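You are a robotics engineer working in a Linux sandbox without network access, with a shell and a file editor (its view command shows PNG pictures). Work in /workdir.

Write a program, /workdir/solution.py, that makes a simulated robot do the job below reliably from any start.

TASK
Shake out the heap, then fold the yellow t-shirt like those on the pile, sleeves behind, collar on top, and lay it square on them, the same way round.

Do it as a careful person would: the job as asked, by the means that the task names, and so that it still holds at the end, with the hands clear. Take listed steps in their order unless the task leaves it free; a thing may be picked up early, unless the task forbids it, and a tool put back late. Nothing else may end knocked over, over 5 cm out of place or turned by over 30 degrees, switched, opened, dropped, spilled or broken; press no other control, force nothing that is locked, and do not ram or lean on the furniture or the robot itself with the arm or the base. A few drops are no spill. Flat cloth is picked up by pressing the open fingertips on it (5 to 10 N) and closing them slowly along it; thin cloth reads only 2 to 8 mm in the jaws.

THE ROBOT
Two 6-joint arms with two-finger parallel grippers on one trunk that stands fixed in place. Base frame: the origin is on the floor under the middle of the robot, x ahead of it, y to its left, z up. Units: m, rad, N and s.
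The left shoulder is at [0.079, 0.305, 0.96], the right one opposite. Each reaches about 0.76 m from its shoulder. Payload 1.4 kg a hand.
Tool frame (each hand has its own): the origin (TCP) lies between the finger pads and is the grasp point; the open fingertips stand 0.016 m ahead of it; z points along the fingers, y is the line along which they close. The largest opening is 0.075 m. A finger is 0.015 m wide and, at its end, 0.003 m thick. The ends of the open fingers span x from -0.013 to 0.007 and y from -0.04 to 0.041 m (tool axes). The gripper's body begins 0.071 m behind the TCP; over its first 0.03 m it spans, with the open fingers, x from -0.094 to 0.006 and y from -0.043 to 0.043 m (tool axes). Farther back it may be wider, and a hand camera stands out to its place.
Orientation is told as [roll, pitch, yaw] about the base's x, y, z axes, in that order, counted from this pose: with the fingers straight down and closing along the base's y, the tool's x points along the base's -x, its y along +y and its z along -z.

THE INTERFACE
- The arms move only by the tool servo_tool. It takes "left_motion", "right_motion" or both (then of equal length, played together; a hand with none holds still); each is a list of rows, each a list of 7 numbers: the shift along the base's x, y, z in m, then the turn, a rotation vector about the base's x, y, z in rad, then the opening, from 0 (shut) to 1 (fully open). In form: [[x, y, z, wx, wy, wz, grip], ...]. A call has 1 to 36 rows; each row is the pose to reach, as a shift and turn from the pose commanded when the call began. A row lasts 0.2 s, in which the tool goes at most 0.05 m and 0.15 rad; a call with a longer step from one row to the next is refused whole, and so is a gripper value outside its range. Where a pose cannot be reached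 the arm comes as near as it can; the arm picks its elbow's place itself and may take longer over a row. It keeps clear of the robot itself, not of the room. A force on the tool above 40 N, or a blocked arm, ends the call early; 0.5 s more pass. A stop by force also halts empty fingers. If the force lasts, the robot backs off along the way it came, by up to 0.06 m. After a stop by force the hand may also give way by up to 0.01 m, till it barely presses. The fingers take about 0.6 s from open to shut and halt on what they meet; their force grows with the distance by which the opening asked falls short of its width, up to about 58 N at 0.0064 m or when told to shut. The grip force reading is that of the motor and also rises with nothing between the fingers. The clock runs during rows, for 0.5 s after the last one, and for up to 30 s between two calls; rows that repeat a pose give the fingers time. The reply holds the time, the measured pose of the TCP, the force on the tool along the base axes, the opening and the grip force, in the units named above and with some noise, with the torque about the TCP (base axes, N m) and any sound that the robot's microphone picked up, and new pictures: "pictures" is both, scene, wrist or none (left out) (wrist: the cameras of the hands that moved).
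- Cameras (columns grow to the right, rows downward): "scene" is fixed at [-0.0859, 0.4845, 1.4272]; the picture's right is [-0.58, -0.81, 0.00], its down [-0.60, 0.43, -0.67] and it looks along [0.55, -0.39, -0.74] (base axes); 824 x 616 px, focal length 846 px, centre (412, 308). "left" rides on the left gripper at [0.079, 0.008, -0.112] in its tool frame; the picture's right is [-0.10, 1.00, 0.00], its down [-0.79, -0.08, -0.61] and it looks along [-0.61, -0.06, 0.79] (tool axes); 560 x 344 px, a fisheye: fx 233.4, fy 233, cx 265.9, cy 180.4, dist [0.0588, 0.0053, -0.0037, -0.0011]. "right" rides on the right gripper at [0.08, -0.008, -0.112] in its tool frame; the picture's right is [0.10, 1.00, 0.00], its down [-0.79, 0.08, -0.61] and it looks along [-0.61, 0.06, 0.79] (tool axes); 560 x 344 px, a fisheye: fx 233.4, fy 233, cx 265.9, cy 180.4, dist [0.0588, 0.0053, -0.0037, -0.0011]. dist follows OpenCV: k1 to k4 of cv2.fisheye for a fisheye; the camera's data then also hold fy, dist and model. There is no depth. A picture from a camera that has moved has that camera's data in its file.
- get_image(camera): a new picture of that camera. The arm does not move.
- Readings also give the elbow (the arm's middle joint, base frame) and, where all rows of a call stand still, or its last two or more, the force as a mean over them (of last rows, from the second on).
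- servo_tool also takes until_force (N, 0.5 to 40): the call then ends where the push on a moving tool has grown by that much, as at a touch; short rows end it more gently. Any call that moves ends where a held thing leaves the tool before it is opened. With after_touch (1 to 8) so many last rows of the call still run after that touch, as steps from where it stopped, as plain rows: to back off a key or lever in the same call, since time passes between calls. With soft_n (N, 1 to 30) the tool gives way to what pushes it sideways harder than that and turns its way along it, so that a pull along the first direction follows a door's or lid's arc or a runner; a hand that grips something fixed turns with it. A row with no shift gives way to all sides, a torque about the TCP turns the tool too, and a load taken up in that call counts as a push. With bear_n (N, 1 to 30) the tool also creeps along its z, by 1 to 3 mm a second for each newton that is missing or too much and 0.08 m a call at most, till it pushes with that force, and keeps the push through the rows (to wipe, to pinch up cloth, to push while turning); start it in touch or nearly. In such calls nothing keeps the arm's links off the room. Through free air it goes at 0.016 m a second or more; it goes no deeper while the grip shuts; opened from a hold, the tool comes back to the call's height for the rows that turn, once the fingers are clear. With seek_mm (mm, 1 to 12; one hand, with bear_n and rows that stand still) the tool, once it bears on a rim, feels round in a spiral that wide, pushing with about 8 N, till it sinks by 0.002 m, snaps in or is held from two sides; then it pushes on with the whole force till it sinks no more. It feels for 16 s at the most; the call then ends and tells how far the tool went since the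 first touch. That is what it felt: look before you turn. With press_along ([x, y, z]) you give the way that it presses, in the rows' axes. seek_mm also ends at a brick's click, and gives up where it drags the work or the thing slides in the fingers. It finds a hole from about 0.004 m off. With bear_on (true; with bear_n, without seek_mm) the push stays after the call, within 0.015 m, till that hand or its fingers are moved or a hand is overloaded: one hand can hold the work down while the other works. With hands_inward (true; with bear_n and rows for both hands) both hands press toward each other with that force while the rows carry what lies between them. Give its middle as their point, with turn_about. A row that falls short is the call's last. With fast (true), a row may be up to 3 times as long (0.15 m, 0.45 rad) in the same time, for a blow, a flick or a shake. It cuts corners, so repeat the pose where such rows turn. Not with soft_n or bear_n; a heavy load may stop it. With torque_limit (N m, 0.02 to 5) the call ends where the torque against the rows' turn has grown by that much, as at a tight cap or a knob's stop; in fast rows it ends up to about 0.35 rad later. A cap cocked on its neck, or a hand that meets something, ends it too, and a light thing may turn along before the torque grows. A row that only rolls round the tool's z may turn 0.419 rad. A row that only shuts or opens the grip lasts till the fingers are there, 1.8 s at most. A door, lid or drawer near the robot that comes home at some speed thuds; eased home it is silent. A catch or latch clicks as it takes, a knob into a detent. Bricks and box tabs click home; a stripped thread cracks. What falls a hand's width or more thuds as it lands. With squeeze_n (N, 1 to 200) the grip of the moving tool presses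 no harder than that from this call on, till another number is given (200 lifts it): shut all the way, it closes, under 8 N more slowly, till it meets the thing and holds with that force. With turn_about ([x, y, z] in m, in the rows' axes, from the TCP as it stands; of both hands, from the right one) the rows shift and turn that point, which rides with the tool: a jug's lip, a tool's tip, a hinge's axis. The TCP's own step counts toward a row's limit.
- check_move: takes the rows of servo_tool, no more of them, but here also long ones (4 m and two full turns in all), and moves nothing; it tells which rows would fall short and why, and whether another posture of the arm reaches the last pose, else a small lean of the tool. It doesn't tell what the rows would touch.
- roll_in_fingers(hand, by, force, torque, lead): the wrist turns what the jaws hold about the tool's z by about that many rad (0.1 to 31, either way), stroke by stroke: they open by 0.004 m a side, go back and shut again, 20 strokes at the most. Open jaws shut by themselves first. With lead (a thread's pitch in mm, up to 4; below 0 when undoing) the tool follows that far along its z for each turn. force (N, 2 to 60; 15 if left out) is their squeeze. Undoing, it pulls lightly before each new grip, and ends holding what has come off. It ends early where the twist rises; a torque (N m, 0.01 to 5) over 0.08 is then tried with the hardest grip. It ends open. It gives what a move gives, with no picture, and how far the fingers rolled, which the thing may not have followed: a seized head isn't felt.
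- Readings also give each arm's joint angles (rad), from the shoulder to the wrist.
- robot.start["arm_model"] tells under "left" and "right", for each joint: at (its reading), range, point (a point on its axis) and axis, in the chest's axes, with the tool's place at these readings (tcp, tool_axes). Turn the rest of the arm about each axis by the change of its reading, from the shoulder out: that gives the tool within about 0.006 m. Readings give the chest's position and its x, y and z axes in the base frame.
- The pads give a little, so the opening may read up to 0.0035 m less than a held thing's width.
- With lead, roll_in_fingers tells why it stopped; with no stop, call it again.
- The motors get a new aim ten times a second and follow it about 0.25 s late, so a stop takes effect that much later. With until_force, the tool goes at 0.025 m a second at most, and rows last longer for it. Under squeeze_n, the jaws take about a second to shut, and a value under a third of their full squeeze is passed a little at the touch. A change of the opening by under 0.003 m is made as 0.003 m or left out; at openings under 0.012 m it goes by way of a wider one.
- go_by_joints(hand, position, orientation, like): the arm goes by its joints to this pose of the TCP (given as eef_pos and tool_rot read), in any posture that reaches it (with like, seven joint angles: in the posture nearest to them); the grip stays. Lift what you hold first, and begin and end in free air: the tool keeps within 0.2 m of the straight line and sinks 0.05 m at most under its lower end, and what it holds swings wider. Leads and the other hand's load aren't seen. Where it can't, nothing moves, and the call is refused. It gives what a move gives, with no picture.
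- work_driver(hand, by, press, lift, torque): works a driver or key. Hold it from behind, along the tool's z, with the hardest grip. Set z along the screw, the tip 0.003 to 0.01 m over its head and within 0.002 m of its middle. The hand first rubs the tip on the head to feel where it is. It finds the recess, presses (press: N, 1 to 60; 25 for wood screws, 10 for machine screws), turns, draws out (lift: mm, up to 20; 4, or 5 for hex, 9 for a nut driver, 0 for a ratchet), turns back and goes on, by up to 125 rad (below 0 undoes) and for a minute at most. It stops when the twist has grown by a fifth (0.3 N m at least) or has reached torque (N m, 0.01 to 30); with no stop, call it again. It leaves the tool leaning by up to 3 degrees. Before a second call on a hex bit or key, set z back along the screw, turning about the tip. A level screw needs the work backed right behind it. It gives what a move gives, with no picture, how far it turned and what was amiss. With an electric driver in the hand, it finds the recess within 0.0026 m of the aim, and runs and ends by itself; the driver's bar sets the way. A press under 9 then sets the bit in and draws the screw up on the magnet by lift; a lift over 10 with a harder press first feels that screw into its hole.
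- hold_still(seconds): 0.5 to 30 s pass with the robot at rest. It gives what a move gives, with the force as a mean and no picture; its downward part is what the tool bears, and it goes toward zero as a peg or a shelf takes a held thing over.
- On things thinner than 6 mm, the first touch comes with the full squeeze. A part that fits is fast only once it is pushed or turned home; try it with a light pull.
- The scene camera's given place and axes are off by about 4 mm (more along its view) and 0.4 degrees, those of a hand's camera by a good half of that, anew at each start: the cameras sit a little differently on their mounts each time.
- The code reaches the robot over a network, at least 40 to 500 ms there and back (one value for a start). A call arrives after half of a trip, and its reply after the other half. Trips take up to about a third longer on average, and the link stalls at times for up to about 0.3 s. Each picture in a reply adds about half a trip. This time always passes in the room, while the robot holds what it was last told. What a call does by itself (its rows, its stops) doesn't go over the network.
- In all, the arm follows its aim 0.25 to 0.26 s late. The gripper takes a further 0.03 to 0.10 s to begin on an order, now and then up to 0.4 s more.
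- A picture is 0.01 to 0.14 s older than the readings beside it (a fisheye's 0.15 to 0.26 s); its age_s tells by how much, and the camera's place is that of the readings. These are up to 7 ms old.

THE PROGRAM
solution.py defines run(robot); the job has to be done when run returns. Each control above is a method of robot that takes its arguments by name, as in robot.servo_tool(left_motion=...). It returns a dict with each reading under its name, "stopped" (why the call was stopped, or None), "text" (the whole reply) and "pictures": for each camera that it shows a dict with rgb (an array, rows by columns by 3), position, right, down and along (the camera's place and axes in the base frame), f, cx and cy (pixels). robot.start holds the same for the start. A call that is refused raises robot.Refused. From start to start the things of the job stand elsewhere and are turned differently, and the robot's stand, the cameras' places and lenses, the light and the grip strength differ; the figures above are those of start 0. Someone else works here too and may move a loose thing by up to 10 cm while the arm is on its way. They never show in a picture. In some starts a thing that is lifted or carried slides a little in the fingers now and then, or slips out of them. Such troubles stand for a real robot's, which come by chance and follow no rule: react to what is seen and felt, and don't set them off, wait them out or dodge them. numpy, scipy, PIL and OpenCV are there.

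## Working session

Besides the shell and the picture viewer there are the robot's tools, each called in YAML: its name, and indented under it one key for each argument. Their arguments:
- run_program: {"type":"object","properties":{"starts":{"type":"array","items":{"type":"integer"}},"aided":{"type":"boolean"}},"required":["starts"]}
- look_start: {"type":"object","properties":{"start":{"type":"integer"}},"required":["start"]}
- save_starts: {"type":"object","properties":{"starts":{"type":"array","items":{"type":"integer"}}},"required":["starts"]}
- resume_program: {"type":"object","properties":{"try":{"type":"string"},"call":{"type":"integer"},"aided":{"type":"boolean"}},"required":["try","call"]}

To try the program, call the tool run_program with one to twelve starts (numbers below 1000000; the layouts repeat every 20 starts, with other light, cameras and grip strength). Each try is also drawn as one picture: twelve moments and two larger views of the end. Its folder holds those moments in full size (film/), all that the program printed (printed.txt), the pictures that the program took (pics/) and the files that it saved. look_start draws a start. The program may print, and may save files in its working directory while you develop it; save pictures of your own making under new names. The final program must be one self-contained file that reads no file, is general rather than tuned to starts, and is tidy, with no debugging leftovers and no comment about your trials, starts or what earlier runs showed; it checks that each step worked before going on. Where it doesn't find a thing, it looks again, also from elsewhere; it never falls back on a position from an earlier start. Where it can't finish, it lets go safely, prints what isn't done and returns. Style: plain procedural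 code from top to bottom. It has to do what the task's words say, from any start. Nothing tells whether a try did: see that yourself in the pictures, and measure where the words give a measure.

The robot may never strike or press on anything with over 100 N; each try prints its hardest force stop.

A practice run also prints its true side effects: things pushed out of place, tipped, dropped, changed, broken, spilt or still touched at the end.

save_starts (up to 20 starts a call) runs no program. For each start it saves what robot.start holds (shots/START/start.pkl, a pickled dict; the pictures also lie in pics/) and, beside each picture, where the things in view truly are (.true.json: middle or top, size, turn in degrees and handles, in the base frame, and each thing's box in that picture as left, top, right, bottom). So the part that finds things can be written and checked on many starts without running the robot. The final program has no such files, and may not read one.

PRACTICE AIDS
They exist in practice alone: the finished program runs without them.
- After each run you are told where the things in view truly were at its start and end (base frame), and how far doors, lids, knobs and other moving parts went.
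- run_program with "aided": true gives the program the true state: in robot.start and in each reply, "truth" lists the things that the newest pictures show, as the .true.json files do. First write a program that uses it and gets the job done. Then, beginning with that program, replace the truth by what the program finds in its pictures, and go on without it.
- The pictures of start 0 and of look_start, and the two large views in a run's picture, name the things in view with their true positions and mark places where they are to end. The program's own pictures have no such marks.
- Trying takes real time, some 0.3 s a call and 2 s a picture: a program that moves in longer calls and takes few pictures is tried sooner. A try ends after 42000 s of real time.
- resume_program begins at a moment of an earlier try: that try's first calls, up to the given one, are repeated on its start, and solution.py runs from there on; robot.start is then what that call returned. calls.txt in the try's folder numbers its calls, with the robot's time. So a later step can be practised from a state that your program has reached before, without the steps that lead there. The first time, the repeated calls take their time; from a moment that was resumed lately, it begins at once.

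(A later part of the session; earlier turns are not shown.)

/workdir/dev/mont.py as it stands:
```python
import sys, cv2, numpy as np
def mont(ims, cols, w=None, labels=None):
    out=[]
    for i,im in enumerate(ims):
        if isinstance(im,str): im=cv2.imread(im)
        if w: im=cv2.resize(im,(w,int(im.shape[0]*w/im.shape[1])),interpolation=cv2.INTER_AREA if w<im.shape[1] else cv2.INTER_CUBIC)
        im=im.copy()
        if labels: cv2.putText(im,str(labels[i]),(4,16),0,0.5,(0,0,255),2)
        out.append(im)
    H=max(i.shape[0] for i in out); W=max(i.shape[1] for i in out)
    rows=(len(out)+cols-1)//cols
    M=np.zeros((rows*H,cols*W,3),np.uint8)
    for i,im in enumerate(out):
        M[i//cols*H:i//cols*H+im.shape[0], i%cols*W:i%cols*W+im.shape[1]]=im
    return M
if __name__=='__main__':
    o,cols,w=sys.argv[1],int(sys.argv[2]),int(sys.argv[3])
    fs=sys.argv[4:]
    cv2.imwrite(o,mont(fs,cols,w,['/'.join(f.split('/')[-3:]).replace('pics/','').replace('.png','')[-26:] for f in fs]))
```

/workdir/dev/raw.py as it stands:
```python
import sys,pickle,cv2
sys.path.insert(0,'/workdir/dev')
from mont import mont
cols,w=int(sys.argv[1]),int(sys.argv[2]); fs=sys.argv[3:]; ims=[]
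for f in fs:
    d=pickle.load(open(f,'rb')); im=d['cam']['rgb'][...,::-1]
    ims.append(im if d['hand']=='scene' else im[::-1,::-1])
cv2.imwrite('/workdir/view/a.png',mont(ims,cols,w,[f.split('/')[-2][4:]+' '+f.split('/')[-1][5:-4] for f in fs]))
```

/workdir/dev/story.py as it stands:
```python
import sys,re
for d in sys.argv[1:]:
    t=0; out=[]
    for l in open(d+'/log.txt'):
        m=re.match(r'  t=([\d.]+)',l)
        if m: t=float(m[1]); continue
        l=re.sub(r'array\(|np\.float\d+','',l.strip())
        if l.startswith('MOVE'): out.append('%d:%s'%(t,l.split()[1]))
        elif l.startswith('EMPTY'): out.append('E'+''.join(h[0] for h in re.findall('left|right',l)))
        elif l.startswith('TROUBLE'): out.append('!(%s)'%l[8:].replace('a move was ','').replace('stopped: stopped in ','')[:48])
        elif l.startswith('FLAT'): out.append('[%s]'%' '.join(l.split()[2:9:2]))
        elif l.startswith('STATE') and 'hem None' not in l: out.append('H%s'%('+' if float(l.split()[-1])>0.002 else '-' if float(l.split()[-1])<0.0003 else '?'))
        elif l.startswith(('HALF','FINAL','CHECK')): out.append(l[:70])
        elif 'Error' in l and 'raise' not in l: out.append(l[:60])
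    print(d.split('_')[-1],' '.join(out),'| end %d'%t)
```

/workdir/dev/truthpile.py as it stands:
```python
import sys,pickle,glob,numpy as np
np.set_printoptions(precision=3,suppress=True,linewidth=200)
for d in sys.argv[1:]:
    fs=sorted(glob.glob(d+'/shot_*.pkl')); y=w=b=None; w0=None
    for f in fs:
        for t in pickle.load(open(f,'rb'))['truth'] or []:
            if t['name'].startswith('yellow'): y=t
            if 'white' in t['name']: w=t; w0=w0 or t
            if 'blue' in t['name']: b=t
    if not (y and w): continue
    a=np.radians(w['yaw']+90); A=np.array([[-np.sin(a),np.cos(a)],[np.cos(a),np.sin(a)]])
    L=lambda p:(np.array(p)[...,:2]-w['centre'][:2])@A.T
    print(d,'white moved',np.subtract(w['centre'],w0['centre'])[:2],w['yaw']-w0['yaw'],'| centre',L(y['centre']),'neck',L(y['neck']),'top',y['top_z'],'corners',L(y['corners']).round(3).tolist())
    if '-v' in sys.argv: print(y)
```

run_program:
  starts: [24,25,26,27,28,29,30,31,32,34,37,39]
  aided: true

```text
start 24: the program ran to its end; ended at 336 s after 160 calls; force stops 0; side effects: none; picture: runs/027_start24/film.png
truly, at the start (base frame, m): yellow t-shirt middle [0.31, 0.371, 0.767], its own corners (two of the hem, then the upper outer ends) [[0.28, 0.42, 0.742], [0.244, 0.345, 0.742], [0.241, 0.302, 0.741], [0.333, 0.46, 0.741]], the middle of its top edge [0.36, 0.28, 0.749], 20% lying open; folded white t-shirt middle [0.089, 0.601, 0.771], turned -22.0 degrees; folded blue t-shirt middle [0.09, 0.611, 0.75], turned -24.0 degrees
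truly, at the end (base frame, m): yellow t-shirt middle [0.078, 0.574, 0.798], its own corners (two of the hem, then the upper outer ends) [[0.029, 0.611, 0.789], [0.111, 0.576, 0.792], [0.138, 0.636, 0.804], [0.083, 0.652, 0.785]], the middle of its top edge [0.158, 0.683, 0.783], 30% lying open

start 25: the program ran to its end; ended at 338 s after 135 calls; force stops 0; side effects: none; picture: runs/027_start25/film.png
truly, at the start (base frame, m): yellow t-shirt middle [0.315, 0.372, 0.767], its own corners (two of the hem, then the upper outer ends) [[0.305, 0.428, 0.742], [0.244, 0.371, 0.742], [0.226, 0.332, 0.741], [0.368, 0.447, 0.741]], the middle of its top edge [0.33, 0.269, 0.749], 21% lying open
truly, at the end (base frame, m): yellow t-shirt middle [0.442, 0.359, 0.753], its own corners (two of the hem, then the upper outer ends) [[0.444, 0.439, 0.757], [0.533, 0.568, 0.748], [0.416, 0.544, 0.752], [0.418, 0.086, 0.746]], the middle of its top edge [0.382, 0.336, 0.742], 46% lying open
SystemError('time cap')

start 26: the program ran to its end; ended at 251 s after 113 calls; force stops 0; side effects: none; picture: runs/027_start26/film.png
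truly, at the start (base frame, m): yellow t-shirt middle [0.318, 0.343, 0.767], its own corners (two of the hem, then the upper outer ends) [[0.342, 0.291, 0.742], [0.386, 0.361, 0.742], [0.394, 0.404, 0.741], [0.285, 0.257, 0.741]], the middle of its top edge [0.278, 0.439, 0.749], 20% lying open; folded white t-shirt middle [0.026, 0.636, 0.771], turned -26.0 degrees
truly, at the end (base frame, m): yellow t-shirt middle [0.487, 0.268, 0.75], its own corners (two of the hem, then the upper outer ends) [[0.287, 0.298, 0.749], [0.287, 0.329, 0.755], [0.559, 0.205, 0.749], [0.6, 0.212, 0.771]], the middle of its top edge [0.673, 0.225, 0.742], 48% lying open; folded white t-shirt middle [0.026, 0.636, 0.771], turned -26.0 degrees; folded blue t-shirt middle [0.026, 0.649, 0.75], turned -28.0 degrees
Starting over: the shirt's edge is out of reach
The shirt is not folded and stacked.

start 27: the program ran to its end; ended at 340 s after 159 calls; force stops 0; side effects: none; picture: runs/027_start27/film.png
truly, at the start (base frame, m): yellow t-shirt middle [0.326, 0.366, 0.767], its own corners (two of the hem, then the upper outer ends) [[0.362, 0.411, 0.742], [0.279, 0.419, 0.742], [0.237, 0.408, 0.741], [0.417, 0.376, 0.741]], the middle of its top edge [0.258, 0.288, 0.749], 20% lying open
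truly, at the end (base frame, m): yellow t-shirt middle [0.469, 0.244, 0.746], its own corners (two of the hem, then the upper outer ends) [[0.209, 0.172, 0.742], [0.304, 0.455, 0.75], [0.623, 0.398, 0.741], [0.51, 0.092, 0.741]], the middle of its top edge [0.647, 0.184, 0.744], 90% lying open; folded white t-shirt middle [0.07, 0.641, 0.771], turned -58.0 degrees; folded blue t-shirt middle [0.078, 0.647, 0.75], turned -60.0 degrees
While shaking out: the shirt slipped out of the fingers
SystemError('time cap')

start 28: the program ran to its end; ended at 350 s after 137 calls; force stops 0; side effects: none; picture: runs/027_start28/film.png
truly, at the start (base frame, m): yellow t-shirt middle [0.31, 0.371, 0.767], its own corners (two of the hem, then the upper outer ends) [[0.281, 0.42, 0.742], [0.244, 0.346, 0.742], [0.24, 0.302, 0.741], [0.333, 0.46, 0.741]], the middle of its top edge [0.36, 0.28, 0.749], 20% lying open; folded white t-shirt middle [0.069, 0.629, 0.771], turned -72.0 degrees; folded blue t-shirt middle [0.073, 0.638, 0.75], turned -75.0 degrees
truly, at the end (base frame, m): yellow t-shirt middle [0.479, 0.266, 0.75], its own corners (two of the hem, then the upper outer ends) [[0.491, -0.008, 0.754], [0.353, 0.182, 0.741], [0.488, 0.475, 0.743], [0.336, 0.297, 0.749]], the middle of its top edge [0.567, 0.411, 0.751], 52% lying open
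SystemError('time cap')

start 29: the program ran to its end; ended at 342 s after 151 calls; force stops 0; side effects: none; picture: runs/027_start29/film.png
truly, at the start (base frame, m): yellow t-shirt middle [0.33, 0.357, 0.767], its own corners (two of the hem, then the upper outer ends) [[0.386, 0.367, 0.742], [0.328, 0.427, 0.742], [0.289, 0.446, 0.741], [0.405, 0.305, 0.741]], the middle of its top edge [0.226, 0.341, 0.749], 20% lying open
truly, at the end (base frame, m): yellow t-shirt middle [0.481, 0.237, 0.752], its own corners (two of the hem, then the upper outer ends) [[0.615, 0.416, 0.752], [0.332, 0.295, 0.745], [0.476, -0.033, 0.748], [0.475, 0.439, 0.754]], the middle of its top edge [0.536, 0.2, 0.742], 43% lying open
SystemError('time cap')

start 30: the program ran to its end; ended at 337 s after 161 calls; force stops 0; side effects: none; picture: runs/027_start30/film.png
truly, at the start (base frame, m): yellow t-shirt middle [0.326, 0.348, 0.767], its own corners (two of the hem, then the upper outer ends) [[0.378, 0.322, 0.742], [0.368, 0.405, 0.742], [0.347, 0.444, 0.741], [0.355, 0.261, 0.741]], the middle of its top edge [0.234, 0.397, 0.749], 20% lying open; folded white t-shirt middle [0.048, 0.572, 0.771], turned -40.0 degrees; folded blue t-shirt middle [0.05, 0.586, 0.75], turned -42.0 degrees
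truly, at the end (base frame, m): yellow t-shirt middle [0.501, 0.247, 0.749], its own corners (two of the hem, then the upper outer ends) [[0.373, 0.473, 0.743], [0.268, 0.17, 0.742], [0.571, 0.008, 0.741], [0.67, 0.409, 0.745]], the middle of its top edge [0.495, 0.233, 0.75], 68% lying open
SystemError('time cap')

start 31: the program ran to its end; ended at 338 s after 152 calls; force stops 0; side effects: none; picture: runs/027_start31/film.png
truly, at the start (base frame, m): yellow t-shirt middle [0.324, 0.346, 0.767], its own corners (two of the hem, then the upper outer ends) [[0.369, 0.31, 0.742], [0.376, 0.393, 0.742], [0.364, 0.435, 0.741], [0.335, 0.255, 0.741]], the middle of its top edge [0.244, 0.413, 0.749], 20% lying open; folded white t-shirt middle [0.095, 0.602, 0.771], turned -44.0 degrees; folded blue t-shirt middle [0.099, 0.612, 0.75], turned -47.0 degrees
truly, at the end (base frame, m): yellow t-shirt middle [0.087, 0.6, 0.797], its own corners (two of the hem, then the upper outer ends) [[0.038, 0.689, 0.783], [0.076, 0.592, 0.794], [0.122, 0.683, 0.785], [0.092, 0.747, 0.772]], the middle of its top edge [0.206, 0.663, 0.774], 32% lying open

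start 32: the program ran to its end; ended at 269 s after 123 calls; force stops 0; side effects: none; picture: runs/027_start32/film.png
truly, at the start (base frame, m): yellow t-shirt middle [0.313, 0.342, 0.767], its own corners (two of the hem, then the upper outer ends) [[0.319, 0.285, 0.742], [0.383, 0.338, 0.742], [0.405, 0.375, 0.741], [0.254, 0.272, 0.741]], the middle of its top edge [0.306, 0.446, 0.749], 20% lying open; folded white t-shirt middle [-0.026, 0.585, 0.771], turned -51.0 degrees; folded blue t-shirt middle [-0.018, 0.591, 0.75], turned -53.0 degrees
truly, at the end (base frame, m): yellow t-shirt middle [0.491, 0.249, 0.751], its own corners (two of the hem, then the upper outer ends) [[0.3, 0.281, 0.755], [0.291, 0.316, 0.75], [0.617, 0.231, 0.756], [0.581, 0.217, 0.772]], the middle of its top edge [0.674, 0.211, 0.742], 45% lying open; folded white t-shirt middle [-0.026, 0.585, 0.771], turned -51.0 degrees; folded blue t-shirt middle [-0.018, 0.591, 0.75], turned -53.0 degrees
Starting over: the shirt's edge is out of reach
The shirt is not folded and stacked.

start 34: the program ran to its end; ended at 409 s after 187 calls; force stops 0; side effects: none; picture: runs/027_start34/film.png
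truly, at the start (base frame, m): yellow t-shirt middle [0.301, 0.351, 0.767], its own corners (two of the hem, then the upper outer ends) [[0.254, 0.319, 0.742], [0.331, 0.287, 0.742], [0.374, 0.287, 0.741], [0.211, 0.369, 0.741]], the middle of its top edge [0.389, 0.407, 0.749], 20% lying open
truly, at the end (base frame, m): yellow t-shirt middle [0.509, 0.262, 0.753], its own corners (two of the hem, then the upper outer ends) [[0.561, 0.242, 0.772], [0.554, 0.264, 0.753], [0.546, 0.259, 0.754], [0.531, 0.215, 0.751]], the middle of its top edge [0.637, 0.229, 0.742], 31% lying open
Starting over: the shirt's edge is out of reach
The shirt is not folded and stacked.

start 37: the program ran to its end; ended at 352 s after 156 calls; force stops 0; side effects: none; picture: runs/027_start37/film.png
truly, at the start (base frame, m): yellow t-shirt middle [0.302, 0.35, 0.767], its own corners (two of the hem, then the upper outer ends) [[0.258, 0.313, 0.742], [0.338, 0.289, 0.742], [0.381, 0.293, 0.741], [0.21, 0.358, 0.741]], the middle of its top edge [0.383, 0.415, 0.749], 20% lying open; folded white t-shirt middle [0.049, 0.563, 0.771], turned -23.0 degrees; folded blue t-shirt middle [0.049, 0.574, 0.75], turned -26.0 degrees
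truly, at the end (base frame, m): yellow t-shirt middle [0.508, 0.257, 0.755], its own corners (two of the hem, then the upper outer ends) [[0.546, 0.216, 0.77], [0.557, 0.251, 0.759], [0.582, 0.263, 0.752], [0.533, 0.226, 0.765]], the middle of its top edge [0.636, 0.245, 0.742], 29% lying open
Starting over: the shirt's edge is out of reach
The shirt is not folded and stacked.

start 39: the program ran to its end; ended at 342 s after 162 calls; force stops 0; side effects: none; picture: runs/027_start39/film.png
truly, at the start (base frame, m): yellow t-shirt middle [0.301, 0.362, 0.767], its own corners (two of the hem, then the upper outer ends) [[0.244, 0.369, 0.742], [0.281, 0.294, 0.742], [0.313, 0.265, 0.741], [0.244, 0.434, 0.741]], the middle of its top edge [0.404, 0.346, 0.749], 20% lying open; folded white t-shirt middle [0.042, 0.565, 0.771], turned -75.0 degrees; folded blue t-shirt middle [0.046, 0.573, 0.75], turned -78.0 degrees
truly, at the end (base frame, m): yellow t-shirt middle [0.469, 0.232, 0.752], its own corners (two of the hem, then the upper outer ends) [[0.57, 0.307, 0.749], [0.613, 0.4, 0.761], [0.326, 0.403, 0.741], [0.503, -0.017, 0.756]], the middle of its top edge [0.335, 0.144, 0.742], 59% lying open
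While shaking out: the shirt's edge is out of reach
SystemError('time cap')
```

```bash
cd /workdir; python3 dev/story.py runs/027_* | cut -c1-900; python3 dev/truthpile.py runs/027_*
```

```text
start24 3:tip 31:tip 57:pair El 92:pair H- 121:hem H- [1.000 0.82 0.406 0.14] 154:corner 172:sleeve 195:corner 220:sleeve 242:half HALF [0.182 0.241] [-0.1    0.137] [0.083 0.379] 267:flip FINAL [-0.455 -0.202] 2.150319299849764 {'name': 'yellow t-shirt', 'ce 301:tow FINAL [-0.004 -0.007] -0.1499732655715622 {'name': 'yellow t-shirt', ' | end 335
start25 4:tip 42:tip 78:pair 113:pair H- 152:hem H+ 192:change H- 236:hem 278:tip 312:tip SystemError: time cap | end 337
start26 3:tip 36:tip 63:pair 92:pair H- 122:hem H- [1.000 1.00 0.412 0.24] 152:corner 175:sleeve 197:corner 222:sleeve 243:half !(the shirt's edge is out of reach) | end 250
start27 3:tip 33:tip 61:pair 93:pair !(the shirt slipped out of the fingers) 123:tip 151:tip 179:pair 210:pair 239:pair H- 270:hem El H- [1.000 1.00 0.403 0.06] 311:hem SystemError: time cap | end 340
start28 3:tip 37:tip 71:pair H- 103:pair El H- 143:pair H- 176:pair 210:tip 253:tip 289:tip 321:pair SystemError: time cap | end 349
start29 3:tip 40:tip 70:pair 102:pair H- 133:hem H+ 164:change H- 207:hem 247:tip 279:tip 314:pair SystemError: time cap | end 342
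start30 3:tip 28:tip 56:pair 84:pair H- 115:hem H+ 146:change H- 186:hem 220:tip 253:tip 281:pair 310:pair SystemError: time cap | end 336
start31 3:tip 37:tip 64:pair 100:pair H- 130:hem H- [1.000 1.00 0.421 0.19] 161:corner 185:sleeve 206:corner 228:sleeve 251:half HALF [0.194 0.252] [-0.112  0.137] [0.082 0.388] 272:flip FINAL [-0.484 -0.037] 2.3106929596902184 {'name': 'yellow t-shirt', 'c 305:tow FINAL [-0.001  0.008] 0.021112149373218703 {'name': 'yellow t-shirt',  | end 338
start32 3:tip 38:tip 66:pair 95:pair H- 132:hem H- [1.000 1.00 0.424 0.41] 167:corner 191:sleeve El 216:corner 238:sleeve 261:half !(the shirt's edge is out of reach) | end 268
start34 3:tip 34:tip 62:tip 91:tip H- 117:hem 148:tip 175:tip 206:pair 233:pair H- 261:hem H- [1.000 1.00 0.421 0.28] 292:corner 315:sleeve 337:corner 361:sleeve 384:half HALF [0.198 0.252] [-0.092  0.135] [0.106 0.387] 409:flip !(the shirt's edge is out of reach) | end 409
start37 4:tip 37:tip 65:pair 100:pair 133:pair 165:pair H- 199:hem H- [1.000 1.00 0.419 0.35] 232:corner 256:sleeve 278:corner 305:sleeve 323:half HALF [0.196 0.248] [-0.107  0.135] [0.089 0.383] 351:flip !(the shirt's edge is out of reach) | end 351
start39 4:tip 29:tip 57:pair 88:pair H- 116:tip 150:tip 183:pair H? 209:pair 241:pair !(the shirt's edge is out of reach) 252:tip 281:tip 315:pair SystemError: time cap | end 342
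runs/027_start24 white moved [0. 0.] 0.0 | centre [ 0.    -0.029] neck [-0.033  0.102] top 0.841 corners [[0.092, -0.113], [-0.069, -0.139], [-0.114, 0.089], [0.068, 0.116]]
runs/027_start25 white moved [0. 0.] 0.0 | centre [-0.273  0.354] neck [-0.263  0.305] top 1.328 corners [[-0.327, 0.26], [-0.323, 0.435], [-0.249, 0.448], [-0.226, 0.282]]
runs/027_start26 white moved [0. 0.] 0.0 | centre [-0.576 -0.129] neck [-0.762 -0.086] top 0.778 corners [[-0.357, -0.223], [-0.774, -0.181], [-0.738, -0.007], [-0.335, -0.107]]
runs/027_start27 white moved [0. 0.] 0.0 | centre [-0.725  0.286] neck [-0.779  0.305] top 1.256 corners [[-0.839, 0.155], [-0.851, 0.175], [-0.649, 0.447], [-0.584, 0.38]]
runs/027_start28 white moved [0. 0.] 0.0 | centre [-0.322  0.108] neck [-0.185  0.186] top 1.22 corners [[-0.523, -0.048], [-0.536, -0.033], [-0.197, 0.254], [-0.184, 0.184]]
runs/027_start29 white moved [0. 0.] 0.0 | centre [-0.374  0.063] neck [-0.428  0.087] top 1.209 corners [[-0.549, -0.116], [-0.561, -0.092], [-0.257, 0.219], [-0.233, 0.2]]
runs/027_start30 white moved [0. 0.] 0.0 | centre [-0.316 -0.059] neck [-0.294 -0.082] top 1.222 corners [[-0.398, -0.256], [-0.421, -0.25], [-0.267, 0.141], [-0.208, 0.08]]
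runs/027_start31 white moved [0. 0.] 0.0 | centre [ 0.004 -0.007] neck [-0.037  0.121] top 0.838 corners [[-0.076, -0.105], [-0.11, 0.116], [0.103, 0.102], [0.079, -0.108]]
runs/027_start32 white moved [0. 0.] 0.0 | centre [-0.586  0.19 ] neck [-0.731  0.309] top 0.784 corners [[-0.441, 0.014], [-0.773, 0.213], [-0.71, 0.358], [-0.363, 0.116]]
runs/027_start34 white moved [0. 0.] 0.0 | centre [-0.579 -0.193] neck [-0.71  -0.176] top 0.788 corners [[-0.499, -0.295], [-0.717, -0.263], [-0.689, -0.097], [-0.475, -0.103]]
runs/027_start37 white moved [0. 0.] 0.0 | centre [-0.542 -0.102] neck [-0.665 -0.063] top 0.799 corners [[-0.448, -0.195], [-0.664, -0.179], [-0.663, -0.01], [-0.434, -0.032]]
runs/027_start39 white moved [0. 0.] 0.0 | centre [-0.305  0.157] neck [-0.43   0.136] top 1.213 corners [[-0.48, 0.017], [-0.492, 0.051], [-0.142, 0.271], [-0.113, 0.221]]
```

```bash
cd /workdir; python3 dev/raw.py 4 480 $(for s in 24 31; do ls runs/027_start$s/shot_*{half,flipped,pinched,towing,laid,released}* | sort; done)
```

```text
(no output)
```

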